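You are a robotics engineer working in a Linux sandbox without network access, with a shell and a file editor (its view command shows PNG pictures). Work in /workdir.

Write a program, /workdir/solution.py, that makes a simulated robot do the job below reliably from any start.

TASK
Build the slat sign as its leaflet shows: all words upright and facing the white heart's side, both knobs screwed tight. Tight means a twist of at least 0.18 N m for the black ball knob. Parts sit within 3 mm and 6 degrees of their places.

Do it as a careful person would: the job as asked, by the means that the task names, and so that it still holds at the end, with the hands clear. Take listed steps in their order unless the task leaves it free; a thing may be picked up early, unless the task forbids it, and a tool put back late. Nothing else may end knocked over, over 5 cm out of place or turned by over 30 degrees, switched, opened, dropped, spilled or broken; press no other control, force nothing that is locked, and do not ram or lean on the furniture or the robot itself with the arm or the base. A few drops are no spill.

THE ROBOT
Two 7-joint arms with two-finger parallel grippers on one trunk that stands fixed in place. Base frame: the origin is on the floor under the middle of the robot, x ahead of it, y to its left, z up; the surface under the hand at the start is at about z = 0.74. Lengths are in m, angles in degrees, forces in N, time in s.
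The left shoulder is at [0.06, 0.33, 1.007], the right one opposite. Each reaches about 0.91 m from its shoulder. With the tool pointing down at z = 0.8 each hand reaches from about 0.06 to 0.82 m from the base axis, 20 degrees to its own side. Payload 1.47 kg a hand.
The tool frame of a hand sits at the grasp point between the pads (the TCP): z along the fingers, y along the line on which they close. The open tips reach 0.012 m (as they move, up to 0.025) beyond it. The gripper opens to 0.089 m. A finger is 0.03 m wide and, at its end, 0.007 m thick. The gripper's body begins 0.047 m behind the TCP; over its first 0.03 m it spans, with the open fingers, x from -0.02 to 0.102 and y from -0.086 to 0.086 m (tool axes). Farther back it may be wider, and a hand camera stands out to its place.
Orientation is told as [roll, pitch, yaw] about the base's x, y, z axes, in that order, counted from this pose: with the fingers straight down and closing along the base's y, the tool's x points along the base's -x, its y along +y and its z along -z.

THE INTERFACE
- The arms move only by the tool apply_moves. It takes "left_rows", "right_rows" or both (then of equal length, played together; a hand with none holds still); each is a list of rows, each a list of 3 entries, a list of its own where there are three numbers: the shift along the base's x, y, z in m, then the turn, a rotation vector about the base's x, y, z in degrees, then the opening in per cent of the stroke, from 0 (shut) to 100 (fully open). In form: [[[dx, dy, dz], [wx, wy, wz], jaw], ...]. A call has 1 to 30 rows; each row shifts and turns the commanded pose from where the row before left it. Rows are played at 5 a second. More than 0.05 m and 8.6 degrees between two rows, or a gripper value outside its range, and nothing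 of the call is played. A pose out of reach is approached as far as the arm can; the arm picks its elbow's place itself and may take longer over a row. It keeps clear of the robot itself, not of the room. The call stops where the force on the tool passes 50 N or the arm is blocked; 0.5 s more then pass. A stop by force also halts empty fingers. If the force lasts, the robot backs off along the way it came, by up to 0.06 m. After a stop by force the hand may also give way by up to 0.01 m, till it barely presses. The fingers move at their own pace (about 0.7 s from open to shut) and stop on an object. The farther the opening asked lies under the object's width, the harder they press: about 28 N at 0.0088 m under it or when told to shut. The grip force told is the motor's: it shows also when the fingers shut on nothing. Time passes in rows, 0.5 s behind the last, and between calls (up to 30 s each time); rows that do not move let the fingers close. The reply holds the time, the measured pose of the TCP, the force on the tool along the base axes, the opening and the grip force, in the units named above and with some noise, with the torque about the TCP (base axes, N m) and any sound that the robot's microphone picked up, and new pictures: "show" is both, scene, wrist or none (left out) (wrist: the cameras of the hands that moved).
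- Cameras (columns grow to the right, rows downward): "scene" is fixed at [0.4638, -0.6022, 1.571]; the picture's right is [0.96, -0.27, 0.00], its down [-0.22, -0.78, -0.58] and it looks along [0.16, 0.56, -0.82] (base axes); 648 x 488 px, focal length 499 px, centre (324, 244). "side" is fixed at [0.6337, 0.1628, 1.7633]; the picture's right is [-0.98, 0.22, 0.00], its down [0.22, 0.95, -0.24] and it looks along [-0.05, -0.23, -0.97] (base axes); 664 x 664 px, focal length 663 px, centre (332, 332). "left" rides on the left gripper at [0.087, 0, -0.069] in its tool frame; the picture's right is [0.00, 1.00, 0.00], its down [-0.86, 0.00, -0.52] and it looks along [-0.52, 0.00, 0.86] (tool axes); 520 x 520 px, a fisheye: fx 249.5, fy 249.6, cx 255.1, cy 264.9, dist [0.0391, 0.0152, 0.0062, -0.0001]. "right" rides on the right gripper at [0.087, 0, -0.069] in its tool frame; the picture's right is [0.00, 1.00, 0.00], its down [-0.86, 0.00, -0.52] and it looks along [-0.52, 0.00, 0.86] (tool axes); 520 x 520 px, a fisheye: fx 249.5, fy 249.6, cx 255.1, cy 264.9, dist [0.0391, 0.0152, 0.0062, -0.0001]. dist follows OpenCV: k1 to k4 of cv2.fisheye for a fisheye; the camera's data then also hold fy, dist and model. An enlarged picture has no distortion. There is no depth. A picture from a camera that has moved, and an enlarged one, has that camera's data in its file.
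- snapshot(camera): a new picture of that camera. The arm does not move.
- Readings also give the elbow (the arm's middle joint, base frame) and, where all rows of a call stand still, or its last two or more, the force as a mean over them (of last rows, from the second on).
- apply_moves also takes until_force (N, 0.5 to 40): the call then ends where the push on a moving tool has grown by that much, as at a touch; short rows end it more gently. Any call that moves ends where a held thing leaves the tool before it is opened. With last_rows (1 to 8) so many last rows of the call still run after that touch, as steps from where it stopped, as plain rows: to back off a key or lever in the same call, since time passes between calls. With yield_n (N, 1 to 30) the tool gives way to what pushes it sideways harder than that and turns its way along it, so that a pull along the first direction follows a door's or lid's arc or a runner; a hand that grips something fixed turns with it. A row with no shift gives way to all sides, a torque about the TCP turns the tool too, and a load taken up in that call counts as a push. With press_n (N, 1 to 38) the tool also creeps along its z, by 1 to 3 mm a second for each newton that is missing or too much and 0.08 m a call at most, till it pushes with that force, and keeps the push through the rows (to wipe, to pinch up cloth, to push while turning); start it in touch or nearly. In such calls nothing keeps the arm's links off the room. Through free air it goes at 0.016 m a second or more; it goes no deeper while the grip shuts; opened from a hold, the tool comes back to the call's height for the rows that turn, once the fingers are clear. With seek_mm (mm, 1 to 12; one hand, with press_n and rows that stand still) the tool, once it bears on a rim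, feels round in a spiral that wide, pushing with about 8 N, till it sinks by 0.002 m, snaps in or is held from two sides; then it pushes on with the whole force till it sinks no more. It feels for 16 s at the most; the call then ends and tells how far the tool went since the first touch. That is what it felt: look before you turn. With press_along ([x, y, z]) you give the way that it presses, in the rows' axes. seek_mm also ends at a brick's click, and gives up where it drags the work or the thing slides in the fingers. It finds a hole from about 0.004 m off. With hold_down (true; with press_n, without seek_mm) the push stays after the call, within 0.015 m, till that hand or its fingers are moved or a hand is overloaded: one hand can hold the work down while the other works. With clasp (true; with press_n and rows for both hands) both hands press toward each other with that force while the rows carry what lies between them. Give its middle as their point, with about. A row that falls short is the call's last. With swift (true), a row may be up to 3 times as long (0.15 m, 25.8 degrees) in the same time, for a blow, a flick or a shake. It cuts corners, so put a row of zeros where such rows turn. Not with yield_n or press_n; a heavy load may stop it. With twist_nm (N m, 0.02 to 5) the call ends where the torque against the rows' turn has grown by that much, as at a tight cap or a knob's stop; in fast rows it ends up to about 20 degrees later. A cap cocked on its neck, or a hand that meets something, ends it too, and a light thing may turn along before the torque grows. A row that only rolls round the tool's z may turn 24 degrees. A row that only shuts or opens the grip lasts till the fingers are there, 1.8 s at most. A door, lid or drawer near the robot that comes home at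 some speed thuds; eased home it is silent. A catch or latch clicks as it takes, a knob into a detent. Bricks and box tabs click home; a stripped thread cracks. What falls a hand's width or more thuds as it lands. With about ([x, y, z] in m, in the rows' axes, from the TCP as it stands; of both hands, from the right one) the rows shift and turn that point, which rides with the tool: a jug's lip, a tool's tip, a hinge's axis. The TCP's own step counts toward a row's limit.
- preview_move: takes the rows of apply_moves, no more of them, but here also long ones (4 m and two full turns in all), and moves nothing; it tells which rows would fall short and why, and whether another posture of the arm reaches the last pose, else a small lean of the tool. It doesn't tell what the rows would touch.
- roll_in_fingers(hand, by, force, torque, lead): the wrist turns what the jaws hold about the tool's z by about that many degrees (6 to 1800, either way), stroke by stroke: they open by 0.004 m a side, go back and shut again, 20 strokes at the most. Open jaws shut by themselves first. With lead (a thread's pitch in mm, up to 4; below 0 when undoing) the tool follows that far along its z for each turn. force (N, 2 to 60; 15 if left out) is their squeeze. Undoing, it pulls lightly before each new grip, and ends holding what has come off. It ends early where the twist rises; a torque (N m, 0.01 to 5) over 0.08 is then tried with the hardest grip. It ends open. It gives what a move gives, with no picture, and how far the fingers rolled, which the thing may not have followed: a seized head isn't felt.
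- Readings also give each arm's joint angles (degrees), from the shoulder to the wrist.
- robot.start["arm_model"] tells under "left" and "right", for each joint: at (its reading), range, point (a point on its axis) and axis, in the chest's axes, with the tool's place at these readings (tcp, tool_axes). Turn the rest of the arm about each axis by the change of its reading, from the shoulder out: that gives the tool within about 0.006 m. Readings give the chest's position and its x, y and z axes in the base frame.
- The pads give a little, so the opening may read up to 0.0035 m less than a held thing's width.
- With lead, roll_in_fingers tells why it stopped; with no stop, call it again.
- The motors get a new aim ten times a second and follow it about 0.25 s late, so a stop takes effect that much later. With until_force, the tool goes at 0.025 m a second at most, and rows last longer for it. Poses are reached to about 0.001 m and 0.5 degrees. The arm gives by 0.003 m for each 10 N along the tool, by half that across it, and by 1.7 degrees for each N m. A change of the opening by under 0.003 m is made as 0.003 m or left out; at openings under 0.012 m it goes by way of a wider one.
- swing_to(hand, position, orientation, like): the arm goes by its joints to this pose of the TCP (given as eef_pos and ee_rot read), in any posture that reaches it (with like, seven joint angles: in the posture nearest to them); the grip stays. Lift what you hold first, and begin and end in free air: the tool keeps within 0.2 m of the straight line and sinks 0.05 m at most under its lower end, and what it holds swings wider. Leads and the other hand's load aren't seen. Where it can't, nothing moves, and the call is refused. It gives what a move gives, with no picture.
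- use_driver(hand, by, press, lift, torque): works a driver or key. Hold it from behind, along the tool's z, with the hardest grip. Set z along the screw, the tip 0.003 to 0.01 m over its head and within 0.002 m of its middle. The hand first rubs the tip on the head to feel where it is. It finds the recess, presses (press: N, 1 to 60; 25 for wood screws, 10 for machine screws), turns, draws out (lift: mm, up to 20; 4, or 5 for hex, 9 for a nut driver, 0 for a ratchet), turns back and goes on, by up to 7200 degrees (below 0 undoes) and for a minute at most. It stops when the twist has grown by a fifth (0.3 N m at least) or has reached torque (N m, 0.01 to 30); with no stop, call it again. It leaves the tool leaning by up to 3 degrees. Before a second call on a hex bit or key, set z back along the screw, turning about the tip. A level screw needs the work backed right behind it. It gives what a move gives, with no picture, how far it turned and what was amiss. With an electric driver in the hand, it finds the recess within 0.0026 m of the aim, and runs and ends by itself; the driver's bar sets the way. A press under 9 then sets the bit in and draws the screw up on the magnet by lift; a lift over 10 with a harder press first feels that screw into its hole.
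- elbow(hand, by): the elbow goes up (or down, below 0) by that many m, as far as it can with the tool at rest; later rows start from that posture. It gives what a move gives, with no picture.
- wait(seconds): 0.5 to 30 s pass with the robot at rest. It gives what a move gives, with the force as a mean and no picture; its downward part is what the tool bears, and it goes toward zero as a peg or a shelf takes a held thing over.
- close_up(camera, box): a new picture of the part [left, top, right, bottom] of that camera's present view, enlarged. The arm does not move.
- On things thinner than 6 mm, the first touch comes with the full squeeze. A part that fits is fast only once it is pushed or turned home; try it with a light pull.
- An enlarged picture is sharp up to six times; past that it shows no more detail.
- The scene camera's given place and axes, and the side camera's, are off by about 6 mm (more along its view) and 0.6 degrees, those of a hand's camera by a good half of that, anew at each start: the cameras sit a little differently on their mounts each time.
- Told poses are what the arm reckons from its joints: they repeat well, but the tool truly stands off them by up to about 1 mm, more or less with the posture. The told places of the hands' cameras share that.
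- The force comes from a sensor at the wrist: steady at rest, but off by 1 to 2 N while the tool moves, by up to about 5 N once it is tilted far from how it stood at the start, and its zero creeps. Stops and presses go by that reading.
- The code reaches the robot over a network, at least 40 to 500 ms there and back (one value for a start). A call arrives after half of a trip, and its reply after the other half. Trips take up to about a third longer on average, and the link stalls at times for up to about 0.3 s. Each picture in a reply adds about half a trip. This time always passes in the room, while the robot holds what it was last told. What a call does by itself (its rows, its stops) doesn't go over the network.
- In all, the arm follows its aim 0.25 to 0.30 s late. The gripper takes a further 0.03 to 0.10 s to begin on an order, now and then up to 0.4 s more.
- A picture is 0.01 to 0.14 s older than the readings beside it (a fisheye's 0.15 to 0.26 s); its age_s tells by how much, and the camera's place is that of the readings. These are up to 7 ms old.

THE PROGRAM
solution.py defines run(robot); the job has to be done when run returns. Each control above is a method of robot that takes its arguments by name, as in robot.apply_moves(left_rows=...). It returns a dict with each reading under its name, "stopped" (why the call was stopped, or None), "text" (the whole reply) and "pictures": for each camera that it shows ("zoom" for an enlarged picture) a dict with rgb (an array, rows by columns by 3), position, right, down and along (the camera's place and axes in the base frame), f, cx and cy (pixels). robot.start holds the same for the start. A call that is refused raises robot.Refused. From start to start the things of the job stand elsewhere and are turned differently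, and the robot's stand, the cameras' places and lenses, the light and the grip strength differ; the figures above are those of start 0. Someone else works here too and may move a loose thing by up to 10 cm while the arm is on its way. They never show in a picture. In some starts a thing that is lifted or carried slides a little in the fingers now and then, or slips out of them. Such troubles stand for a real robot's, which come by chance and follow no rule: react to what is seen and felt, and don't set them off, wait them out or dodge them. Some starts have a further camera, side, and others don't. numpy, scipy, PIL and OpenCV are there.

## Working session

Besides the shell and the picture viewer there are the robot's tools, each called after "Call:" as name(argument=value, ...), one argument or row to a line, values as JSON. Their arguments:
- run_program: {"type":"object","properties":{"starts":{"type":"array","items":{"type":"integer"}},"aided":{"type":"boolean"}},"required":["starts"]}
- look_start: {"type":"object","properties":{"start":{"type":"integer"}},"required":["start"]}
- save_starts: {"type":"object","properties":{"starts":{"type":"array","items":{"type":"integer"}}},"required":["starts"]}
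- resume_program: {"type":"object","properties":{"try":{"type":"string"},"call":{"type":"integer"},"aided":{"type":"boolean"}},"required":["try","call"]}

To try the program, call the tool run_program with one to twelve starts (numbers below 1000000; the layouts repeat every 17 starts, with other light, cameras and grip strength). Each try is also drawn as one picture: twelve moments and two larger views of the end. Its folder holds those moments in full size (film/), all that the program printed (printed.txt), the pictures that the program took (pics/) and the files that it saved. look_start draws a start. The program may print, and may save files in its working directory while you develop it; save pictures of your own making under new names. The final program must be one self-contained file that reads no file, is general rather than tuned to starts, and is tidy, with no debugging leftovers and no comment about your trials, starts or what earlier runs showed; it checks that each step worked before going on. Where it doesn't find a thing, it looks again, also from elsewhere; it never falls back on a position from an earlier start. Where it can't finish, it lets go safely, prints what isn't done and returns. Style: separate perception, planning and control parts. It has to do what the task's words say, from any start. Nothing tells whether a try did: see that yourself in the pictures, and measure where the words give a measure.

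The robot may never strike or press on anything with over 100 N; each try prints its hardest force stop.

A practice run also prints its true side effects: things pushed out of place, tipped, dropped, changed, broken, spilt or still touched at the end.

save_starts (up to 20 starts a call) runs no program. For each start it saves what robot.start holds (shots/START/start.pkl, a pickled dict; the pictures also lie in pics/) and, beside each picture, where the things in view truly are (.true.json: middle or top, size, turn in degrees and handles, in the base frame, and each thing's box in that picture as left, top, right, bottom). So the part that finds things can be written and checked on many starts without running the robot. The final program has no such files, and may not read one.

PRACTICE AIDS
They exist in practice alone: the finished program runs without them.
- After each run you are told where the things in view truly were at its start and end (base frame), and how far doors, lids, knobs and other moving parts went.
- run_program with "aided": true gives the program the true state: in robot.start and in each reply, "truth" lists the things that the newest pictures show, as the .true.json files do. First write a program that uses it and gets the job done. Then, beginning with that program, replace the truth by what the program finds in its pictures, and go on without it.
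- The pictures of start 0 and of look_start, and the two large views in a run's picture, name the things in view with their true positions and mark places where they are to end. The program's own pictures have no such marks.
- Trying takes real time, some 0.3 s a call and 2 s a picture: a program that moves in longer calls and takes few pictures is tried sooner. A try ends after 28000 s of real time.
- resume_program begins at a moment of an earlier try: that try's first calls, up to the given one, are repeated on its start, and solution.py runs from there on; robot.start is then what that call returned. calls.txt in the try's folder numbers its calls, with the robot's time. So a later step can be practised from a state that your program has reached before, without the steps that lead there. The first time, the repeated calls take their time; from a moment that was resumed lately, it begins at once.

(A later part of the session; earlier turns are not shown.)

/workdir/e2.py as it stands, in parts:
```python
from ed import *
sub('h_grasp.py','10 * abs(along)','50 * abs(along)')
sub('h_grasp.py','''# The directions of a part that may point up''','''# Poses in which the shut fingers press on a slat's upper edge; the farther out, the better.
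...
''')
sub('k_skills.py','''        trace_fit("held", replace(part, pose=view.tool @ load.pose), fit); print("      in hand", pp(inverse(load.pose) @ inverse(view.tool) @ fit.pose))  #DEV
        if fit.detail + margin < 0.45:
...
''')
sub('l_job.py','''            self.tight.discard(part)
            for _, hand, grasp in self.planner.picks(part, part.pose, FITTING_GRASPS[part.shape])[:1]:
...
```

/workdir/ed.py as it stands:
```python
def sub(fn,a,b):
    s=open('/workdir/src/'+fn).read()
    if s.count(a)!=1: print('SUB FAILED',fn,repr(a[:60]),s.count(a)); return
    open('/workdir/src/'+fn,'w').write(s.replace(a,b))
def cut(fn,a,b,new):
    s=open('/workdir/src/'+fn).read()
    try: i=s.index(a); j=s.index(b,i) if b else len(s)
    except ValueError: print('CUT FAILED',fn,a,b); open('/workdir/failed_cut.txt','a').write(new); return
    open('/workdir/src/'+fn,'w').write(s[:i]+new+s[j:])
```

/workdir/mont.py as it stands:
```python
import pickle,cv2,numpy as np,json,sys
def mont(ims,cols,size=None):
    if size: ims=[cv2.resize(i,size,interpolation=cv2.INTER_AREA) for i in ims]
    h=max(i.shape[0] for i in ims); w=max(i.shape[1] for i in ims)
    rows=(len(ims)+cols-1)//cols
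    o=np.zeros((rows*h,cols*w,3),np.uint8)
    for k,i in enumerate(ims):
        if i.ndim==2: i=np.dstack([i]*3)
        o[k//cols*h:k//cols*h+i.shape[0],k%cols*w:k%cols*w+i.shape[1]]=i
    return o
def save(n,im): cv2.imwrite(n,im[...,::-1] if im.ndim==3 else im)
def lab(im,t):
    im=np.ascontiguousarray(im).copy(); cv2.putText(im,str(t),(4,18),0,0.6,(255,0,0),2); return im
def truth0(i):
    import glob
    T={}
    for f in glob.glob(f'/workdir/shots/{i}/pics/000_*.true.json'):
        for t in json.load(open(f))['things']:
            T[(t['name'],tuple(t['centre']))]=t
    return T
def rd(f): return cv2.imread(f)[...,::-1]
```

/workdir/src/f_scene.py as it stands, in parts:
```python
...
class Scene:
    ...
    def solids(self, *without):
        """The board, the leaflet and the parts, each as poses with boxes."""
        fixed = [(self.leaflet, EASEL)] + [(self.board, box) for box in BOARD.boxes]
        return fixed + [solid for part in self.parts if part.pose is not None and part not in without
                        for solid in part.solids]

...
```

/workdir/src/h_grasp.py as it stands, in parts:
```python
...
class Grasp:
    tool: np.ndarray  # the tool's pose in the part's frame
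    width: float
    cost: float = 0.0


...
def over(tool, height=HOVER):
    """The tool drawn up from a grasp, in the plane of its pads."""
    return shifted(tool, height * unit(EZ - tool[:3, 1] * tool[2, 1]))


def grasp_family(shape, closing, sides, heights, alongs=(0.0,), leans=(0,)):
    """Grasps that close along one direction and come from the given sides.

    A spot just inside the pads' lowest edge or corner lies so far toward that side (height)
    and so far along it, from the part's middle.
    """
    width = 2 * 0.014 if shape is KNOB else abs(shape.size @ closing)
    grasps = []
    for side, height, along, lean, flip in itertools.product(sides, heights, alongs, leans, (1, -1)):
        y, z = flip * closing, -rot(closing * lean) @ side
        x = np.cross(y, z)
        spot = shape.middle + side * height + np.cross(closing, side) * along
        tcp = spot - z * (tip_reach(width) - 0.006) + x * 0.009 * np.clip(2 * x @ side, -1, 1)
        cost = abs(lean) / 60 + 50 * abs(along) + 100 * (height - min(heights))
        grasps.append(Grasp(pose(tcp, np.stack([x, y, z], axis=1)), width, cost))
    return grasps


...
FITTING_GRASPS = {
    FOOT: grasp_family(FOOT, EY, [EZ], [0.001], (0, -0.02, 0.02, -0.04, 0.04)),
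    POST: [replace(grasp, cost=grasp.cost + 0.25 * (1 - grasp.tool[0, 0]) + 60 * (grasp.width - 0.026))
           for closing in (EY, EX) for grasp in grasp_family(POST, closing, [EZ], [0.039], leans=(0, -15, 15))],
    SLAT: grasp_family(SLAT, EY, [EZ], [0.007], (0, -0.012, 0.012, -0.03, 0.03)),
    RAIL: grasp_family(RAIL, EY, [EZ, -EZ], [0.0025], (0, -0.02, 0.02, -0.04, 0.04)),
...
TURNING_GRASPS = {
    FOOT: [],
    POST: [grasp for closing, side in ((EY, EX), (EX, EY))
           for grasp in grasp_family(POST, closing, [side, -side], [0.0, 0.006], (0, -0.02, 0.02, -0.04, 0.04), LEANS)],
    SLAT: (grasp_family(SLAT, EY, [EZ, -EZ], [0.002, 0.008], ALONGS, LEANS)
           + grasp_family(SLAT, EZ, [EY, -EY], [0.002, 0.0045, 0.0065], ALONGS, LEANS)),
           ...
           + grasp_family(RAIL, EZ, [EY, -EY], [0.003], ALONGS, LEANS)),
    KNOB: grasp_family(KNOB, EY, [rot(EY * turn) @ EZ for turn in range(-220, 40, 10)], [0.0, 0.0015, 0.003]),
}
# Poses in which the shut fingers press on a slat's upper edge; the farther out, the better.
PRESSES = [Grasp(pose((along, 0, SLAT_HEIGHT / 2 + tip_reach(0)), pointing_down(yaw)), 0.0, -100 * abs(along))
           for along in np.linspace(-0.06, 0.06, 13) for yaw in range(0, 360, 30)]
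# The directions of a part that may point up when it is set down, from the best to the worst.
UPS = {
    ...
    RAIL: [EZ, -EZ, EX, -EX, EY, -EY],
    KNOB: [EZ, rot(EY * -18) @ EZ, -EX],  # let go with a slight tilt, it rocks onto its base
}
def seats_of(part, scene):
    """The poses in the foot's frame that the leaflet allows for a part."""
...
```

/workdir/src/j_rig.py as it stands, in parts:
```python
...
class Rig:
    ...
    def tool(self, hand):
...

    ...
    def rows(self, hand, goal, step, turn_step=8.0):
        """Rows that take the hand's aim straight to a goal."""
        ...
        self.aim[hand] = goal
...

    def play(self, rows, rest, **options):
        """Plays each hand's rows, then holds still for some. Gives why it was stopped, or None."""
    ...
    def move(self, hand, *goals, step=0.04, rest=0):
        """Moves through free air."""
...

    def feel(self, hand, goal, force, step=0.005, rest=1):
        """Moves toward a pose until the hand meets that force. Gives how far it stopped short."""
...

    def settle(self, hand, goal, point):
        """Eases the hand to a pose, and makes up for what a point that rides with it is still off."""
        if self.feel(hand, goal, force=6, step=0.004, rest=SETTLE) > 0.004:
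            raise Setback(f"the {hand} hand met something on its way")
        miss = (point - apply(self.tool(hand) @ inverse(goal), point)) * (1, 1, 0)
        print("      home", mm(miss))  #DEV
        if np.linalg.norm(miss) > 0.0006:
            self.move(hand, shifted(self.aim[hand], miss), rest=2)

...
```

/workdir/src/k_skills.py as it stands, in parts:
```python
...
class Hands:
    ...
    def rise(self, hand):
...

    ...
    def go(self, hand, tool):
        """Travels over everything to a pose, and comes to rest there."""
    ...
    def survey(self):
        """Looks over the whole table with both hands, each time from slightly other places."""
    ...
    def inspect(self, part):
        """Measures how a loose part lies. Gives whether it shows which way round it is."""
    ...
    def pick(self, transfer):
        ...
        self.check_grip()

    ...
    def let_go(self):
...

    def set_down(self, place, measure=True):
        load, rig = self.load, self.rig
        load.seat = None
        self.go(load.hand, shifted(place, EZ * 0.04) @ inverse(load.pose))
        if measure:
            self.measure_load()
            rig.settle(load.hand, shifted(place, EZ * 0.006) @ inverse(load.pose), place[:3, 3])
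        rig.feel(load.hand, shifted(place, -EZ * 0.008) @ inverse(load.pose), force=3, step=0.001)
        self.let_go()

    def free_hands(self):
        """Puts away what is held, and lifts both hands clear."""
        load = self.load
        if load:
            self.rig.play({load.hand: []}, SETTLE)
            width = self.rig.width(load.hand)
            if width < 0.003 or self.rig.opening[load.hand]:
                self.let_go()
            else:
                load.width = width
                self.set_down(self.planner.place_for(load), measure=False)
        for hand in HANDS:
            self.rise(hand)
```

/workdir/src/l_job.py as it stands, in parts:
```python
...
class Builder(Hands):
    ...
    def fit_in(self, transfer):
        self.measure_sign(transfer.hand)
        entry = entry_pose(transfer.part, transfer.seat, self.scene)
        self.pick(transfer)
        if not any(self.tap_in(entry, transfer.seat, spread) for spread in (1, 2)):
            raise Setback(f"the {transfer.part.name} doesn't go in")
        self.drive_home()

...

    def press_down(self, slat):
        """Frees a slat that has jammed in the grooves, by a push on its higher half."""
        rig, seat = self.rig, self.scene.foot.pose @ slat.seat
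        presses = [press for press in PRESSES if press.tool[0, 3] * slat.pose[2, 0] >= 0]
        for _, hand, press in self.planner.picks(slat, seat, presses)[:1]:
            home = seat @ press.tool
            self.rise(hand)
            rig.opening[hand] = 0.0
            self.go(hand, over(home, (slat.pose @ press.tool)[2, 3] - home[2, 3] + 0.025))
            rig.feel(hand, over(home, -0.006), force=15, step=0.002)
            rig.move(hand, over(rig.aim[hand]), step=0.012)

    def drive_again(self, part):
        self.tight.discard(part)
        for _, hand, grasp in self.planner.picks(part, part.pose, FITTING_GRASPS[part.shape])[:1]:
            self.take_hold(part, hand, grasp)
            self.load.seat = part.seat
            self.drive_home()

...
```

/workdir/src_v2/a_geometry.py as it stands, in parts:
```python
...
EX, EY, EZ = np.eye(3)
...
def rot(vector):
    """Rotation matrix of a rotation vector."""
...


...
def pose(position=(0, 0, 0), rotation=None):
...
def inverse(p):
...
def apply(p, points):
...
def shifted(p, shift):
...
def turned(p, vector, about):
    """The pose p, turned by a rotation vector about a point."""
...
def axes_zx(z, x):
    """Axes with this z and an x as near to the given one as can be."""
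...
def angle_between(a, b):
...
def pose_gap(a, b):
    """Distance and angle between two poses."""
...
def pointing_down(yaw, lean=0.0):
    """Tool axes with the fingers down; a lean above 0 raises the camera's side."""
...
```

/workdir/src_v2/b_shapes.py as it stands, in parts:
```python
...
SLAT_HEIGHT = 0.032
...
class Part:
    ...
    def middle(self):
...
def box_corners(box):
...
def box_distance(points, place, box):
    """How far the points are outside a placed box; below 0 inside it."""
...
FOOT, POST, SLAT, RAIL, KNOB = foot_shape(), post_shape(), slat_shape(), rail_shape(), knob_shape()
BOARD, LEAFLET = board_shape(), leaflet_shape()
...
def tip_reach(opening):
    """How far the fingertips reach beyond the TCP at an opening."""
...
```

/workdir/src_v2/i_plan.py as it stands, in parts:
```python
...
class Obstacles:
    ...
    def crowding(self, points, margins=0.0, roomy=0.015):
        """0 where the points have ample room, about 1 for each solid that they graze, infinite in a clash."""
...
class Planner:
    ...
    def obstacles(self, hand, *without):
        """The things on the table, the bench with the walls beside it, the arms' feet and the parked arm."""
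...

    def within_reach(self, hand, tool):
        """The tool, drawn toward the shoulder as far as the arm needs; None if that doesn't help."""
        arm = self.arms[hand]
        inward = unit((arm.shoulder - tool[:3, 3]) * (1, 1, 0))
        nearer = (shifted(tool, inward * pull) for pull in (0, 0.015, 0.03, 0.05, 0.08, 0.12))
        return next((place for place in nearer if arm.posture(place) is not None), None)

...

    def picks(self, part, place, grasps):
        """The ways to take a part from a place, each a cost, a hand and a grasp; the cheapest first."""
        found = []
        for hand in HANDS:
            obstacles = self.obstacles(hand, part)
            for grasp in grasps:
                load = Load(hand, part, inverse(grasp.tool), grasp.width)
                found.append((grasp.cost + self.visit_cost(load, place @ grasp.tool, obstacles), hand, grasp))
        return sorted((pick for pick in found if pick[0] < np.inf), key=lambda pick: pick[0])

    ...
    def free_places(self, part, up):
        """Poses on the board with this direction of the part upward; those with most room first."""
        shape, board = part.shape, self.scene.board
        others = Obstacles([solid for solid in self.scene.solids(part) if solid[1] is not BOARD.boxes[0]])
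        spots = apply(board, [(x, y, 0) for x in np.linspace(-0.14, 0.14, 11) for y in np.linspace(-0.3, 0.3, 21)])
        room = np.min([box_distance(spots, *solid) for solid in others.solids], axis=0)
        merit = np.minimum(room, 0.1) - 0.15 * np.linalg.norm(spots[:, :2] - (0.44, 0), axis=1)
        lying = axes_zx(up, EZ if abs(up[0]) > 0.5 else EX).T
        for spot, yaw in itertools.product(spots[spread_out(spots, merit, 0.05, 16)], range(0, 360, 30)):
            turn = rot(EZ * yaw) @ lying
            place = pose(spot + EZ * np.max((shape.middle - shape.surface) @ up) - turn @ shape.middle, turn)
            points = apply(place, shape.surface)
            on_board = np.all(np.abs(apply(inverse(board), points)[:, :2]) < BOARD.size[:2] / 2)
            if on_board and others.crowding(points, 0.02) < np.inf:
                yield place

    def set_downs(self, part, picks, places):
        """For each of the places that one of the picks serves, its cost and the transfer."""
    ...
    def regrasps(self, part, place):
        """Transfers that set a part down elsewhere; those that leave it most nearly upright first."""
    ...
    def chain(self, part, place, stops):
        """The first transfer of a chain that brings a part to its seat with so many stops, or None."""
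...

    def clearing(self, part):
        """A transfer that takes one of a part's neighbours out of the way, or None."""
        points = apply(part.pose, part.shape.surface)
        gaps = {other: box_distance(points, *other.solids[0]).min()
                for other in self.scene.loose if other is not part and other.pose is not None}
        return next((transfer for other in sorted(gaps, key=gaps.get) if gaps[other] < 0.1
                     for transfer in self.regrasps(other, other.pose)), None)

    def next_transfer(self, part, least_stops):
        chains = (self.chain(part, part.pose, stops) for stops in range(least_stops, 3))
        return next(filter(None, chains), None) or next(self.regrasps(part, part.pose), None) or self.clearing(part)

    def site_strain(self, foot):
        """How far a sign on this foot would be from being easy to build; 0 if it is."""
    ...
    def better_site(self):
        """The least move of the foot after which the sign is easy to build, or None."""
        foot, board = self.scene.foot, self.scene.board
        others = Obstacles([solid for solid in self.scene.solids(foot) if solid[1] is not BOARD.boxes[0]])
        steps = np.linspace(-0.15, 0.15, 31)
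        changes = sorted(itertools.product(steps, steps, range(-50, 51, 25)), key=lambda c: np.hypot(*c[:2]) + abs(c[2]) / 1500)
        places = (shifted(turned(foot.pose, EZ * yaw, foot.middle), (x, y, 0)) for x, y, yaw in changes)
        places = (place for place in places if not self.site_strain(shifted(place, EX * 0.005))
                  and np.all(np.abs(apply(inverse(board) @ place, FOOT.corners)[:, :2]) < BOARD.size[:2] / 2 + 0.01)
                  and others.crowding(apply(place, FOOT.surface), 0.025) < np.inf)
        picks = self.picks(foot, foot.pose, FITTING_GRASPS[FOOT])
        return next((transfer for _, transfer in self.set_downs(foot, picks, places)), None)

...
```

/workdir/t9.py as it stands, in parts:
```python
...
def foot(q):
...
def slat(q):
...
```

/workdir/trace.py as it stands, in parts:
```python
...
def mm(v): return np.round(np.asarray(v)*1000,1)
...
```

```bash
cd /workdir && d=$(ls -d runs/019*); sed -n '/== brown/,$p' $d/out.txt | cut -c1-220 | head -60
```

```text
== brown slat t 515.9 real 73
   #39 t543 swing l  [ 299.7  500.7 1079.9] [0.3, 0.0, -180.0] F[0.4, -0.3, -0.7] M0.0 w88.8  
   #40 t545 swing r  [ 525.4 -147.  1085.5] [-0.2, 0.2, -4.4] F[0.2, -0.4, 0.2] M-0.01 w88.4  
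   #41 t546 apply r  [ 525.9 -147.9 1086. ] [0.0, 0.1, -4.6] F[0.4, -0.6, 0.3] M-0.01 w88.4  
   #43 t551 swing r  [ 643.3  -44.1 1045.3] [-0.1, 0.0, -154.6] F[0.2, -0.4, 0.0] M0.0 w88.4  
   #44 t552 apply r  [ 643.4  -44.2 1045.5] [-0.1, 0.1, -154.6] F[0.2, -0.6, 0.4] M0.0 w88.4  
  refit #45 foot [592.5 -68.5 770. ] y115.6 T0.0 ch 1.0mm 0.0deg o0.96 d0.85 f0.98 | err [ 0.5  0.5 -1. ] yaw 116.0 tilt 0
  refit #45 first post [ 634.  -154.5  847.2] y115.6 T0.2 ch 1.1mm 0.2deg o0.97 d0.74 f0.87 | err [ 1.   0.5 -0.8] yaw 116.0 tilt 0
  refit #45 second post [551.4  17.4 847.2] y-64.6 T0.1 ch 0.9mm 0.2deg o0.95 d0.79 f0.89 | err [ 0.4 -0.6 -0.8] yaw -64.0 tilt 0
  seat #45 brown slat [592.5 -68.5 801.5] y115.6 T6.4 ch 14.4mm 6.4deg o0.78 d0.53 f0.97 | err [-0.5 -0.5  0.5] yaw 115.0 tilt 6
   seated brown slat 14.4 6.4 0.82
word matches [0.   0.28 0.06 0.82]
   #46 t563 swing r  [ 588.2  -59.5 1009.4] [-0.1, 0.1, -154.6] F[0.2, -0.5, 0.4] M0.0 w88.4  
   #47 t566 apply r  [587.7 -59.8 868.2] [-0.1, 0.0, -154.6] F[0.3, -0.4, 0.3] M0.0 w0.0  
   #48 t572 apply r {'until_force': 15} [588.6 -59.  827.4] [-0.1, 0.1, -154.6] F[-1.8, -1.3, 7.9] M0.0 w0.0  
   #49 t574 apply r  [587.7 -59.5 882.8] [-0.1, 0.0, -154.6] F[0.1, -0.3, 0.4] M-0.01 w0.0  
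   #50 t576 apply r  [ 587.1  -59.4 1010.3] [-0.1, 0.1, -154.5] F[0.2, -0.6, 0.3] M0.01 w88.8  
   #51 t578 swing r  [ 401.7  -63.7 1087.3] [0.1, 0.0, 115.7] F[0.4, -0.4, 0.0] M-0.01 w88.8  
   #52 t580 apply r  [ 401.8  -63.7 1087.3] [0.0, 0.0, 115.6] F[0.4, -0.4, 0.2] M-0.01 w88.8  
   #54 t583 swing r  [ 643.2  -43.9 1047.3] [-0.2, -0.1, -154.2] F[0.1, -0.3, 0.5] M0.0 w88.8  
   #55 t585 apply r  [ 643.3  -44.2 1046.9] [-0.1, -0.1, -154.3] F[0.1, -0.5, 0.4] M0.0 w88.8  
  refit #56 foot [592.2 -68.8 769.8] y115.6 T0.0 ch 0.4mm 0.0deg o0.97 d0.91 f0.94 | err [ 0.2  0.2 -1.2] yaw 116.0 tilt 0
  refit #56 first post [ 633.7 -154.6  847. ] y114.9 T0.1 ch 0.9mm 0.7deg o0.95 d0.83 f0.88 | err [-0.3 -0.6 -1. ] yaw 115.0 tilt 0
  refit #56 second post [551.2  17.4 847.1] y-64.4 T0.1 ch 0.9mm 0.1deg o0.97 d0.87 f0.91 | err [ 0.2  0.4 -0.9] yaw -64.0 tilt 0
  seat #56 brown slat [592.2 -68.8 785.4] y115.6 T0.4 ch 1.4mm 0.4deg o0.84 d0.64 f0.98 | err [ 0.2 -0.8 -1.6] yaw 116.0 tilt 0
   seated brown slat -1.4 0.4 0.83
word matches [0.03 0.24 0.04 0.83]
== green slat t 584.8 real 127
   #57 t596 swing r  [ 299.6 -500.2 1080.3] [0.0, 0.1, 179.9] F[0.2, -0.7, 0.3] M0.01 w88.8  
   #58 t600 swing l  [ 384.9  158.2 1015. ] [0.0, 0.3, -111.1] F[-0.1, 0.4, -0.4] M0.0 w88.8  
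   #59 t602 apply l  [ 385.1  158.6 1015.1] [0.0, 0.2, -111.1] F[0.0, 0.3, -0.6] M0.0 w88.8  
   #61 t604 swing l  [ 666.3   63.1 1016.2] [0.1, 0.2, -141.0] F[-0.6, 0.1, 0.4] M0.0 w88.8  
   #62 t606 apply l  [ 665.9   63.2 1015.4] [0.0, 0.1, -140.9] F[-0.1, 0.0, -0.4] M0.0 w88.8  
word matches [0.32 0.03 0.9  0.03]
  exam #63 green slat [575.1 178.6 764.5] y-89.1 T0.0 ch 0.3mm 179.9deg o0.91 d0.76 f0.95 | err [ 0.1  0.6 -0.5] yaw -89.0 tilt 0
   #64 t612 swing l  [ 517.1 -105.3 1087. ] [-0.2, 0.0, 25.5] F[0.0, -0.1, -0.9] M0.0 w88.8  
   #65 t613 apply l  [ 517.2 -105.  1087. ] [-0.2, 0.0, 25.6] F[0.0, -0.2, -0.9] M0.01 w88.8  
   #67 t616 swing l  [ 632.6  117.3 1086.9] [0.1, 0.0, 140.6] F[-0.1, -0.7, -1.0] M0.01 w88.8  
   #68 t618 apply l  [ 633.1  117.8 1086.8] [0.0, 0.1, 140.6] F[-0.2, -0.2, -0.7] M0.0 w88.8  
  refit #69 foot [592.8 -67.8 770.3] y115.6 T0.0 ch 1.3mm 0.0deg o0.93 d0.81 f0.93 | err [ 0.8  1.2 -0.7] yaw 116.0 tilt 0
  refit #69 first post [ 634.3 -153.4  847.1] y115.4 T0.0 ch 1.3mm 0.2deg o0.98 d0.83 f0.85 | err [ 0.3  0.6 -0.9] yaw 115.0 tilt 0
  refit #69 second post [551.5  17.9 847.5] y-64.4 T0.3 ch 1.0mm 0.3deg o0.98 d0.80 f0.95 | err [ 0.5  0.9 -0.5] yaw -64.0 tilt 0
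   #70 t622 swing l  [ 574.9  179.3 1010. ] [0.0, -0.2, -89.1] F[-0.1, -0.3, -0.5] M0.0 w88.8  
   #71 t625 apply l  [574.7 178.9 849.7] [-0.2, -0.1, -89.2] F[-0.2, 0.0, -0.6] M0.0 w20.4  
  refit #72 green slat [575.3 178.8 764.5] y-89.2 T0.0 ch 0.3mm 0.1deg o0.95 d0.83 f1.00 | err [ 0.3  0.8 -0.5] yaw -89.0 tilt 0
   #73 t626 apply l  [575.1 178.7 839.8] [-0.2, -0.1, -89.2] F[-0.5, -0.5, -0.5] M-0.01 w20.4  
   #74 t629 apply l {'until_force': 6} [575.4 178.7 789.1] [-0.2, -0.1, -89.2] F[-0.2, -0.5, -0.2] M0.01 w20.4  
   #75 t631 apply l  [575.5 178.7 789.4] [-0.2, -0.1, -89.2] F[-0.3, -0.4, -0.2] M0.0 w8.8  
      grip 22.7
   #76 t632 apply l  [575.  179.  809.8] [-0.2, -0.1, -89.2] F[-0.5, 0.0, -0.9] M0.0 w8.8  
   #77 t635 apply l  [ 575.2  179.  1026.2] [-0.2, -0.1, -89.2] F[-0.2, -0.6, -1.1] M-0.01 w8.8  
   #78 t639 swing l  [ 520.8 -101.9 1025.6] [-0.1, -0.1, 115.8] F[-0.2, -0.3, -0.8] M0.01 w9.2  
   #79 t640 apply l  [ 520.8 -101.7 1025.7] [-0.1, -0.1, 115.8] F[-0.2, -0.2, -0.8] M0.01 w8.8  
   shows [73.0, 133.0, 183.0]
      evidence [0.63 0.6  0.6 ] 0.68
  held #81 green slat [ 519.8 -102.2 1000.8] y116.0 T0.1 ch 0.6mm 0.2deg o0.71 d0.63 f0.97 | err [-0.2 -0.2  2.8] yaw 116.0 tilt 0
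      in hand [0.  0.6 0. ][ 0.  -0.   0.2]
   #82 t642 swing l  [ 593.6  -66.8 1025.7] [-0.1, -0.1, 115.8] F[-0.1, -0.1, -0.6] M0.0 w8.8  
   #83 t644 apply l  [593.4 -67.2 967.5] [-0.1, -0.1, 115.8] F[-0.2, -0.2, -0.6] M0.01 w8.8  
      evidence [0.58 0.78 0.78] 0.78
```

```bash
cd /workdir && cat > t30.py <<'EOF'
from dev import *
from multiprocessing import Pool
FO=pickle.load(open('found.pkl','rb'))
def one(seed):
    R=np.random.default_rng(seed); k=list(FO)[seed%len(FO)]; out=f'== {seed} ({k}) '
    S=Scene(); S.board,S.leaflet,PP=FO[k]
    for p,P in zip(S.parts,PP): p.pose=P
    for p in S.parts*2:
        for _ in range(20):
            c=p.middle; P=shifted(turned(p.pose,EZ*R.uniform(-180,180),c),np.r_[R.uniform(-.07,.07,2),0])
            pts=apply(P,p.shape.surface)
            others=Obstacles([s for s in S.solids(p) if s[1] is not BOARD.boxes[0]])
            if np.all(np.abs(apply(inverse(S.board),pts)[:,:2])<BOARD.size[:2]/2+0.015) and others.crowding(pts,0.012)<np.inf and R.random()<.7:
                p.pose=P; break
    Pl=Planner(S,ARMS)
    if Pl.site_strain(S.foot.pose):
        t0=time.time(); t=Pl.better_site(); out+=f'strain {Pl.site_strain(S.foot.pose):.3f} move foot {t and np.round(pose_gap(t.place,S.foot.pose),2)} {time.time()-t0:.0f}s '
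        if t: S.foot.pose=t.place
    for part in S.posts+S.slats+[S.rail]+S.knobs:
        for i in range(6):
            if part.shape is KNOB and part.pose[2,2]<0.999: part.pose=pose(part.middle,axes_zx(part.pose[:3,2],-EZ))
            t0=time.time(); t=Pl.next_transfer(part,0); dt=time.time()-t0
            if t is None: out+=f'\n  NONE {part.name} {part.middle.round(2)} T{angle_between(part.pose[:3,2],EZ):.0f} {dt:.0f}s '; break
            if t.seat is not None:
                if t.grasp.cost>.55 and part.shape in(SLAT,RAIL): out+=f'{part.name[:5]}:{t.grasp.cost:.1f} '
                part.seat=t.seat; break
            out+=f'via({t.part.name}{"" if t.part is part else " CLEAR"},{dt:.0f}s) '; t.part.pose=t.place
        else: out+=f'\n  LOOP {part.name} '
        if part.seat is None: part.seat=seats_of(part,S)[0]
        part.pose=S.foot.pose@part.seat
    return out
if __name__=='__main__':
    for o in Pool(2).imap_unordered(one,range(int(sys.argv[1]),int(sys.argv[2]))): print(o,flush=True)
EOF
timeout 570 python3 t30.py 0 60
```

```text
== 1 (5) via(first knob,1s) via(second knob,2s) via(second knob,1s) 
== 2 (7) via(first post,1s) via(second knob,0s) 
== 3 (9) 
== 0 (3) brown:0.6 via(green slat,8s) via(green slat,2s) via(second knob,1s) 
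== 5 (15) green:0.6 rail:1.0 via(first knob,2s) 
== 6 (4) via(second post,2s) rail:2.0 via(first knob,2s) 
== 4 (13) strain 0.023 move foot [ 0.05 25.  ] 0s via(black slat,9s) via(black slat,2s) 
== 7 (6) via(second post,1s) rail:1.0 
== 9 (11) brown:0.6 
== 8 (8) via(first knob,1s) 
  NONE second knob [ 0.56 -0.39  0.75] T140 0s 
== 11 (16) rail:1.0 
== 10 (14) 
== 13 (5) via(second knob,2s) via(second knob,1s) 
== 14 (7) via(first post,2s) via(first knob,2s) via(second knob,0s) 
== 12 (3) brown:0.6 via(green slat,8s) via(green slat,1s) via(second knob,0s) 
== 15 (9) brown:0.6 
== 17 (15) strain 0.022 move foot [0.03 0.  ] 0s via(first knob,2s) 
== 18 (4) strain 0.034 move foot [0.04 0.  ] 0s via(second post,1s) black:1.5 via(first knob,2s) 
== 19 (6) via(second post,1s) 
== 16 (13) via(black slat,9s) via(black slat,2s) 
  NONE first knob [ 0.68 -0.16  0.76] T0 0s 
== 21 (11) brown:1.5 
== 20 (8) via(green slat,2s) via(first knob,1s) 
  NONE second knob [ 0.58 -0.37  0.75] T140 0s 
== 22 (14) 
== 23 (16) via(first knob,2s) 
== 25 (5) via(second knob,2s) via(second knob,1s) 
== 26 (7) via(first post,1s) via(second knob,0s) 
== 24 (3) brown:0.6 via(green slat,6s) via(green slat,1s) via(second knob,0s) 
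== 27 (9) brown:0.6 via(second knob,1s) 
== 29 (15) strain 0.009 move foot [0.01 0.  ] 0s via(first knob,2s) 
== 30 (4) via(second post,1s) brown:0.6 via(first knob,1s) 
== 31 (6) via(second post,1s) 
== 32 (8) 
  NONE first knob [ 0.55 -0.38  0.75] T0 0s 
  NONE second knob [ 0.51 -0.4   0.75] T140 0s 
== 33 (11) brown:1.5 green:1.5 
== 34 (14) 
== 35 (16) 
== 36 (3) via(green slat,8s) via(green slat,2s) via(second knob,0s) 
== 37 (5) via(second knob,10s) via(second knob,2s) 
== 38 (7) via(first post,1s) via(first knob,1s) via(second knob,0s) 
== 39 (9) brown:0.6 via(second knob,1s) 
== 40 (13) strain 0.015 move foot [ 0. 25.] 0s via(black slat,7s) via(black slat,1s) 
== 41 (15) strain 0.001 move foot [0.02 0.  ] 0s via(first knob,1s) 
== 42 (4) strain 0.012 move foot [0.04 0.  ] 0s via(second post,1s) green:0.6 via(first knob,1s) 
== 43 (6) via(second post,1s) 
== 44 (8) green:0.6 via(first knob,1s) via(second knob,8s) via(second knob,2s) 
== 45 (11) black:0.6 
== 46 (14) 
== 47 (16) rail:1.0 via(first knob,1s) 
== 48 (3) brown:0.6 via(white slat CLEAR,2s) via(white slat CLEAR,2s) via(white slat CLEAR,3s) via(white slat CLEAR,2s) via(white slat CLEAR,2s) via(white slat CLEAR,2s) 
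  LOOP green slat via(second knob,0s) 
== 49 (5) via(second knob,2s) via(second knob,1s) 
== 50 (7) via(first post,1s) via(first knob,2s) via(second knob,0s) 
== 51 (9) via(second knob,1s) 
== 52 (13) via(black slat,8s) via(black slat,2s) black:1.5 
== 53 (15) strain 0.009 move foot [ 0.02 25.  ] 0s rail:2.0 via(first knob,1s) 
== 54 (4) strain 0.005 move foot [ 0.01 25.  ] 0s via(second post,1s) via(first knob,1s) 
== 55 (6) via(second post,1s) via(first knob,1s) 
== 56 (8) green:1.5 via(first knob,1s) 
  NONE second knob [ 0.57 -0.38  0.75] T140 0s 
== 57 (11) brown:1.5 black:0.6 
== 58 (14) brown:0.6 
== 59 (16) 
```

```bash
cd /workdir && cat > t31.py <<'EOF'
import re
src=open('t30.py').read().split("if __name__")[0]
src=src.replace("if t is None: out+=","if t is None or t.part is not part: return S,part,Pl\n            if t is None: out+=")
exec(src)
ims=[]
for seed in map(int,sys.argv[1:]):
    r=one(seed)
    if isinstance(r,str): print(r); continue
    S,part,Pl=r
    im=np.full((400,480,3),255,np.uint8)
    def px(p): return np.c_[(0.45-p[:,1])*480,(0.95-p[:,0])*480].astype(np.int32)
    for P,b in S.solids(): cv2.polylines(im,[cv2.convexHull(px(apply(P,box_corners(b))))],True,(0,0,0),1)
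    for P,b in part.solids: cv2.fillConvexPoly(im,cv2.convexHull(px(apply(P,box_corners(b)))),(255,0,0))
    cv2.line(im,*map(tuple,px(apply(part.pose,[(0,0,0),(0,0,.06)])).tolist()),(0,0,255),2)
    ims.append(lab(im,seed))
    print(seed,len(Pl.picks(part,part.pose,FITTING_GRASPS[part.shape]+TURNING_GRASPS[part.shape])))
if ims: save('v/a.png',mont(ims,3))
EOF
python3 t31.py 8 16 20 32 48 56
```

```text
8 4
16 0
20 4
32 0
48 0
56 4
```

View /workdir/v/a.png

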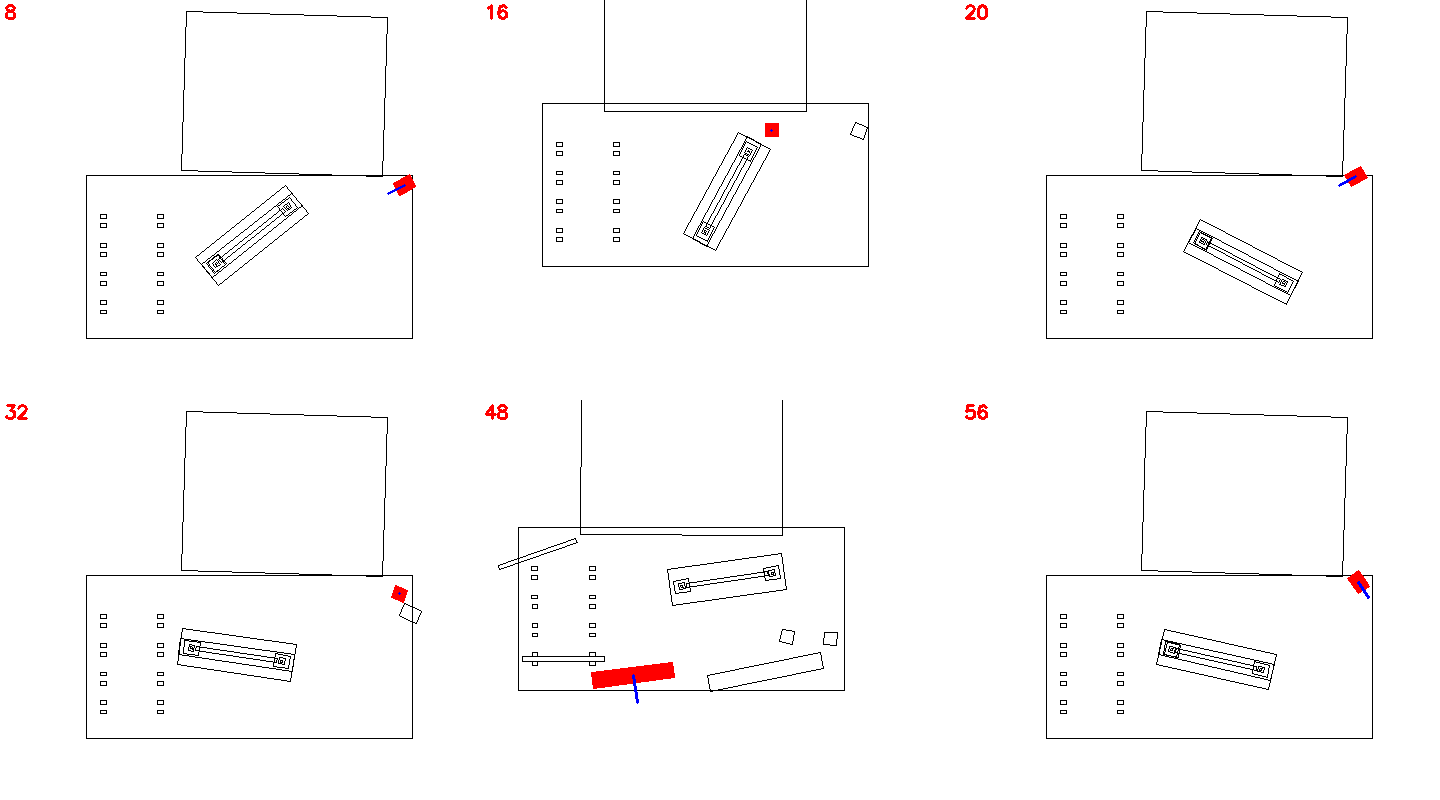

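```bash
cd /workdir && for f in runs/01[0-7]*/out.txt; do grep -B1 "^Setback" $f | grep -v "^--" | paste - - | grep -v "all the way" | sed -E "s/F\[.*w([0-9.]+) .*Setback/ w\1 /; s/ +/ /g" | cut -c1-210 | sed "s#^#${f:5:11} #"; done
```

```text
013_start11  refit #393 first knob [ 355.4 -181.5 763.2] y0.0 T0.0 ch 4.1mm 0.0deg o0.27 d0.21 f0.00 | err [-38.6 -66.5 -0.8] yaw -86.0 tilt 0	Setback: the first knob isn't where it was.
013_start13  #90 t187 swing l [ 498.6 53.2 1107.3] [-0.1, 0.2, 164.1] w0.0 : the left hand didn't get there: stopped (left hand): the held thing left the tool; the commanded pose is now the measured one.
013_start13  #440 t894 apply l [529.5 -33.5 949.1] [0.5, 5.6, 161.9] w8.7 : the white slat doesn't go in.
013_start13  #557 t1170 apply l [ 555.3 92.7 1079.8] [-0.4, -34.9, -150.0] w8.7 : swing_to was refused: it found no way there; nothing moved.
013_start13  #658 t1387 apply r [ 449.7 -209.7 910.3] [-0.2, 0.1, 92.0] w0.0 : the right hand didn't get there: stopped in row 7 (right hand): the held thing left the tool; the commanded pose is now the measured one.
013_start13  refit #806 second knob [ 632.2 -276.4 763.5] y0.0 T0.0 ch 5.2mm 0.0deg o0.20 d0.17 f0.00 | err [-15.8 -77.4 -0.5] yaw 174.0 tilt 0	Setback: the second knob isn't where it was.
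013_start15  #53 t112 apply r [609.3 -98.6 902.7] [0.0, -0.2, -87.8] w0.0 : the right hand didn't get there: stopped in row 7 (right hand): the held thing left the tool; the commanded pose is now the measured one.
013_start15  #104 t233 apply r [612. -99.2 887.1] [-0.1, -0.1, -87.9] w25.7 : the right hand didn't get there: stopped in row 6 (right hand): the held thing left the tool; the commanded pose is now the measured one.
013_start15  #234 t496 apply r {'until_force': 6} [552. -14.6 937. ] [0.1, -16.4, 92.7] w26.1 : the right hand met something on its way.
013_start4/  #58 t140 apply r [ 524.2 -536.9 773.5] [0.1, -34.7, 86.6] w43.6 : the fingers didn't get hold of the first post.
013_start6/  in hand [-0.1 -0.1 -2.3][ 0.5 -1.8 -0.2] [-20.0, -26.0]	Setback: the rail isn't in the fingers as it should be.
013_start7/  #377 t684 apply r [370. 132.9 781. ] [0.0, 0.1, -90.1] w40.0 : the fingers didn't get hold of the first knob.
013_start8/  #66 t121 apply r [ 461.8 -315.2 1008.9] [0.0, 0.2, 160.8] w0.0 : the right hand didn't get there: stopped in row 7 (right hand): the held thing left the tool; the commanded pose is now the measured one.
017_start51  #104 t194 apply r [ 637.1 -231.3 962.5] [-0.1, 0.0, 89.9] w0.0 : the right hand didn't get there: stopped in row 5 (right hand): the held thing left the tool; the commanded pose is now the measured one.
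017_start63  #229 t420 apply l [397. 278.9 973.6] [0.1, 0.1, -88.1] w0.0 : the left hand didn't get there: stopped in row 10 (left hand): the held thing left the tool; the commanded pose is now the measured one.
017_start63  refit #360 rail [ 293.4 -183.2 755.5] y-88.4 T0.0 ch 8.2mm 1.6deg o0.34 d0.17 f0.00 | err [-43.6 30.8 -0.5] yaw -85.0 tilt 0	Setback: the rail isn't where it was.
017_start64  exam #115 second post [770.5 536. 800.9] y-146.1 T39.2 ch 29.2mm 20.1deg o0.31 d0.20 f0.64 | err [292.5 563. -47.1] yaw -16.0 tilt 0	Setback: the second post isn't where it was.
017_start64  refit #478 first knob [ 629.4 -290.7 762.8] y-0.0 T0.0 ch 10.0mm 0.0deg o0.27 d0.22 f0.00 | err [ -0.6 -83.7 -1.2] yaw 73.0 tilt 0	Setback: the first knob isn't where it was.
017_start65  #268 t626 apply l [562.8 179.4 933.1] [0.0, 0.1, -85.3] w0.0 : the left hand didn't get there: stopped in row 7 (left hand): the held thing left the tool; the commanded pose is now the measured one.
017_start65  #363 t836 apply l {'until_force': 6} [ 291. -136.8 786.4] [0.0, -0.1, 91.7] w45.6 : the fingers met something on their way to the rail.
017_start68  #225 t427 apply r [ 404.2 6.4 1005.5] [0.1, 0.3, -143.6] w0.0 : the right hand didn't get there: stopped in row 11 (right hand): the held thing left the tool; the commanded pose is now the measured one.
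017_start70 == second knob t 973.6 real 1224	Setback: the second knob isn't in sight.
```

```bash
cd /workdir && cp -r src src_v3 && cat > e3.py <<'EOF'
from ed import *
sub('h_grasp.py','''    KNOB: grasp_family(KNOB, EY, [rot(EY * turn) @ EZ for turn in range(-220, 40, 10)], [0.0, 0.0015, 0.003]),
''','''    KNOB: (grasp_family(KNOB, EY, [rot(EY * turn) @ EZ for turn in range(-220, 40, 10)], [0.0, 0.0015, 0.003])
           + [grasp for yaw in range(30, 180, 30)
              for grasp in grasp_family(KNOB, rot(EZ * yaw) @ EY, [EZ], [0.0015], leans=(-25, 25))]),
''')
sub('h_grasp.py','''    KNOB: [EZ, rot(EY * -18) @ EZ, -EX],  # let go with a slight tilt, it rocks onto its base''',
'''    KNOB: [rot(EY * -tilt) @ EZ for tilt in (0, 18, 90, 139)],  # from a slight tilt it rocks onto its base''')
cut('h_grasp.py','PRESSES = [','# The directions','''PRESSES = [Grasp(touching((along, 0, SLAT_HEIGHT / 2), yaw), 0.0, -100 * abs(along))
           for along in np.linspace(-0.06, 0.06, 13) for yaw in range(0, 360, 30)]
''')
sub('h_grasp.py','''def grasp_family(''','''def touching(spot, yaw, lean=0):
    """The tool's pose with the lowest part of the shut fingers on a spot."""
    axes = pointing_down(yaw, lean)
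    return pose(spot + axes @ (0.013 * np.sign(lean), 0, -tip_reach(0)), axes)


def grasp_family(''')
sub('h_grasp.py','''    width: float
    cost''','''    width: float  # 0 for a mere touch with shut fingers
    cost''')
sub('i_plan.py','''    def next_transfer(self, part, least_stops):
        chains = (self.chain(part, part.pose, stops) for stops in range(least_stops, 3))
        return next(filter(None, chains), None) or next(self.regrasps(part, part.pose), None) or self.clearing(part)
''','''    def dragging(self, part):
        """A transfer in which the fingertips draw a part along the table to where a hand can take it, or None."""
        points, others = apply(part.pose, part.shape.surface), self.things(part)
        top = np.r_[part.middle[:2], points[:, 2].max()]
        touches = [Grasp(inverse(part.pose) @ touching(top, yaw, lean), 0.0)
                   for yaw in range(0, 360, 30) for lean in (0, 20, 35)]
        grasps, options = FITTING_GRASPS[part.shape] + TURNING_GRASPS[part.shape], []
        for yaw in range(0, 360, 30):
            way = rot(EZ * yaw) @ EX * 0.06
            if all(others.crowding(points + way * share) < np.inf for share in (0.3, 0.6, 1.0)):
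                place = shifted(part.pose, way)
                options += [(cost, place) for cost, _, _ in self.picks(part, place, grasps)[:1]]
        places = [place for _, place in sorted(options, key=lambda option: option[0])]
        return next((transfer for _, transfer in self.set_downs(part, self.picks(part, part.pose, touches), places)), None)

    def next_transfer(self, part, least_stops):
        """The next thing to do to bring a part to its seat, or None."""
        chains = (self.chain(part, part.pose, stops) for stops in range(least_stops, 3))
        return (next(filter(None, chains), None) or next(self.regrasps(part, part.pose), None)
                or self.clearing(part) or self.dragging(part))
''')
cut('i_plan.py','    def clearing(','    def dragging(','''    def clearing(self, part):
        """A transfer that takes away a neighbour which keeps the hands from a part, or None."""
        points, grasps = apply(part.pose, part.shape.surface), FITTING_GRASPS[part.shape] + TURNING_GRASPS[part.shape]
        gaps = {other: box_distance(points, *other.solids[0]).min()
                for other in self.scene.loose if other is not part and other.pose is not None}
        near = sorted((other for other in gaps if gaps[other] < 0.1), key=gaps.get)
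        if not self.picks(part, part.pose, grasps, near):
            return None
        return next((transfer for other in near for transfer in self.regrasps(other, other.pose)), None)

''')
sub('i_plan.py','''    def picks(self, part, place, grasps):''','''    def picks(self, part, place, grasps, without=()):''')
sub('i_plan.py','''            obstacles = self.obstacles(hand, part)
            for grasp in grasps:''','''            obstacles = self.obstacles(hand, part, *without)
            for grasp in grasps:''')
sub('i_plan.py','''    def within_reach(''','''    def things(self, without):
        """What stands on the board, but for one part."""
        return Obstacles([solid for solid in self.scene.solids(without) if solid[1] is not BOARD.boxes[0]])

    def within_reach(''')
sub('i_plan.py','''        shape, board = part.shape, self.scene.board
        others = Obstacles([solid for solid in self.scene.solids(part) if solid[1] is not BOARD.boxes[0]])
''','''        shape, board, others = part.shape, self.scene.board, self.things(part)
''')
sub('i_plan.py','''        foot, board = self.scene.foot, self.scene.board
        others = Obstacles([solid for solid in self.scene.solids(foot) if solid[1] is not BOARD.boxes[0]])
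''','''        foot, board, others = self.scene.foot, self.scene.board, self.things(self.scene.foot)
''')
sub('k_skills.py','''    def free_hands(self):''','''    def press(self, hand, tool, height, force, way=None):
        """Comes down from that height to press with shut fingers at a pose, and draws them along a way, if any."""
        rig = self.rig
        self.rise(hand)
        rig.opening[hand] = 0.0
        self.go(hand, over(tool, height))
        rig.feel(hand, over(tool, -0.006), force, step=0.002)
        if way is not None:
            rig.wipe(hand, way, force)
        rig.move(hand, over(rig.aim[hand]), step=0.012)

    def relocate(self, transfer):
        """Brings a part to another place on the table."""
        part, grasp = transfer.part, transfer.grasp
        if grasp.width:
            self.pick(transfer)
            self.set_down(transfer.place)
        else:
            self.press(transfer.hand, part.pose @ grasp.tool, 0.02, 3, (transfer.place - part.pose)[:3, 3])

    def free_hands(self):''')
sub('k_skills.py','''force=3, step=0.001)
        self.let_go()''','''force=3 if measure else 7, step=0.001)
        self.let_go()''')
sub('j_rig.py','''    def settle(''','''    def wipe(self, hand, way, force):
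        """Shifts the hand while it pushes down with that force."""
        self.play({hand: self.rows(hand, shifted(self.aim[hand], way), 0.004)}, 1, press_n=force, press_along=[0, 0, -1])
        self.aim[hand] = self.tool(hand)

    def settle(''')
cut('l_job.py','    def press_down(','    def drive_again(','''    def press_down(self, slat):
        """Frees a slat that has jammed in the grooves, by a push on its higher half."""
        seat = self.scene.foot.pose @ slat.seat
        presses = [touch for touch in PRESSES if touch.tool[0, 3] * slat.pose[2, 0] >= 0]
        for _, hand, touch in self.planner.picks(slat, seat, presses)[:1]:
            self.press(hand, seat @ touch.tool, ((slat.pose - seat) @ touch.tool)[2, 3] + 0.025, 15)

''')
sub('l_job.py','''            self.pick(transfer)
            self.set_down(transfer.place)
        raise''','''            self.relocate(transfer)
        raise''')
sub('l_job.py','''            self.pick(transfer)
            self.set_down(transfer.place)
            self.inspect''','''            self.relocate(transfer)
            self.inspect''')
EOF
python3 e3.py; cat > x10.py <<'EOF'

def run(robot):
    sys.stdout = open("out.txt", "w", buffering=1)
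    b=Builder(robot); s=b.scene
    b.survey()
    for p in [p for p in s.loose if abs(p.pose[2,2])<0.9]+[s.slats[2],s.rail,s.knobs[0]]:
        try:
            b.inspect(p); c=p.middle; t0=time.time(); t=b.planner.dragging(p)
            print('DRAG plan',p.name,'T',round(angle_between(p.pose[:3,2],EZ)),round(time.time()-t0),t and (mm((t.place-p.pose)[:3,3]),round(angle_between((p.pose@t.grasp.tool)[:3,2],-EZ))))
            if t:
                b.relocate(t); b.survey(); print('DRAG result',mm(p.middle-c),round(angle_between(p.pose[:3,2],EZ)))
        except Setback as e: print('DRAG setback',e)
EOF
./mk.sh x10.py; for s in "8 9" "16 17" "20 21" "32 33" "48 49" "56 57"; do python3 t30.py $s; done
```

```text
== 8 (8) via(first knob,1s) via(second knob,76s) via(second knob,9s) via(second knob,1s) 
== 16 (13) via(black slat,9s) via(black slat,2s) via(first knob,1s) 
== 20 (8) via(green slat,2s) via(first knob,1s) via(second knob,81s) via(second knob,22s) via(second knob,2s) 
== 32 (8) via(second knob CLEAR,1s) via(first knob,1s) via(second knob,10s) via(second knob,1s) 
== 48 (3) brown:0.6 via(green slat,3s) via(green slat,5s) via(green slat,1s) via(second knob,0s) 
== 56 (8) green:1.5 via(first knob,1s) via(second knob,60s) via(second knob,8s) via(second knob,1s) 
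```

Call:
run_program(
  starts=[3,7],
  aided=true,
)

```text
start 3: the program crashed; ended at 200 s after 84 calls; force stops 0; side effects: none; picture: runs/020_start3/film.png
truly, at the start (base frame, m): sign foot middle [0.627, -0.061, 0.771], turned -99.0 degrees; grooved post middle [0.667, -0.261, 0.826], turned -175.0 degrees; grooved post middle [0.678, -0.214, 0.826], turned 178.0 degrees; brown slat middle [0.495, 0.359, 0.765], turned -83.0 degrees; green slat middle [0.317, 0.107, 0.747], turned 107.0 degrees; white slat middle [0.41, 0.275, 0.765], turned -90.0 degrees; black slat middle [0.629, 0.329, 0.765], turned 110.0 degrees; top rail middle [0.4, -0.16, 0.756], turned -88.0 degrees; black ball knob middle [0.508, -0.329, 0.755], turned 162.0 degrees; black ball knob middle [0.569, -0.302, 0.764], turned 96.0 degrees; blue project board middle [0.515, 0.03, 0.749], turned -90.0 degrees
truly, at the end (base frame, m): sign foot middle [0.627, -0.061, 0.771], turned -99.0 degrees; grooved post middle [0.667, -0.261, 0.826], turned -175.0 degrees; grooved post middle [0.678, -0.214, 0.826], turned 178.0 degrees; brown slat middle [0.495, 0.359, 0.765], turned -83.0 degrees; green slat middle [0.087, 0.146, 0.05], turned -18.0 degrees; white slat middle [0.41, 0.275, 0.765], turned -90.0 degrees; black slat middle [0.629, 0.329, 0.765], turned 110.0 degrees; top rail middle [0.4, -0.16, 0.756], turned -88.0 degrees; black ball knob middle [0.508, -0.329, 0.755], turned 162.0 degrees; black ball knob middle [0.569, -0.302, 0.764], turned 96.0 degrees; blue project board middle [0.515, 0.03, 0.749], turned -90.0 degrees; slat sign leaflet middle [0.815, 0.03, 0.873], turned -90.0 degrees
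Traceback (most recent call last):
  File "solution.py", line 2135, in run
    b.relocate(t); b.survey(); print('DRAG result',mm(p.middle-c),round(angle_between(p.pose[:3,2],EZ)))
                                                      ^^^^^^^^
  File "solution.py", line 147, in middle
    return apply(self.pose, self.shape.middle)
  File "solution.py", line 62, in apply
    return np.asarray(points, float) @ p[:3, :3].T + p[:3, 3]
                                       ~^^^^^^^^
TypeError: 'NoneType' object is not subscriptable

start 7: the program ran to its end; ended at 530 s after 222 calls; force stops 0; side effects: slats knob on the floor; picture: runs/020_start7/film.png
truly, at the start (base frame, m): sign foot middle [0.537, 0.036, 0.771], turned -90.0 degrees; grooved post middle [0.405, -0.397, 0.756], turned -104.0 degrees; grooved post middle [0.613, -0.3, 0.826], turned -14.0 degrees; brown slat middle [0.527, 0.315, 0.765], turned -142.0 degrees; green slat middle [0.677, 0.331, 0.765], turned 100.0 degrees; white slat middle [0.358, 0.343, 0.765], turned 81.0 degrees; black slat middle [0.647, 0.119, 0.765], turned 83.0 degrees; top rail middle [0.403, -0.155, 0.756], turned -88.0 degrees; black ball knob middle [0.37, 0.134, 0.764], turned -34.0 degrees; black ball knob middle [0.522, -0.321, 0.755], turned -130.0 degrees; blue project board middle [0.517, 0.035, 0.749], turned -90.0 degrees
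truly, at the end (base frame, m): sign foot middle [0.537, 0.036, 0.771], turned -90.0 degrees; grooved post middle [0.42, -0.397, 0.756], turned -116.0 degrees; grooved post middle [0.613, -0.3, 0.826], turned -14.0 degrees; brown slat middle [0.527, 0.315, 0.765], turned -142.0 degrees; green slat middle [0.677, 0.331, 0.765], turned 100.0 degrees; white slat middle [0.358, 0.343, 0.765], turned 81.0 degrees; black slat middle [0.647, 0.119, 0.765], turned 83.0 degrees; top rail middle [0.404, -0.155, 0.756], turned -88.0 degrees; black ball knob middle [0.125, 0.881, 0.014], turned -69.0 degrees; black ball knob middle [0.522, -0.321, 0.755], turned -130.0 degrees; blue project board middle [0.517, 0.035, 0.749], turned -90.0 degrees
```

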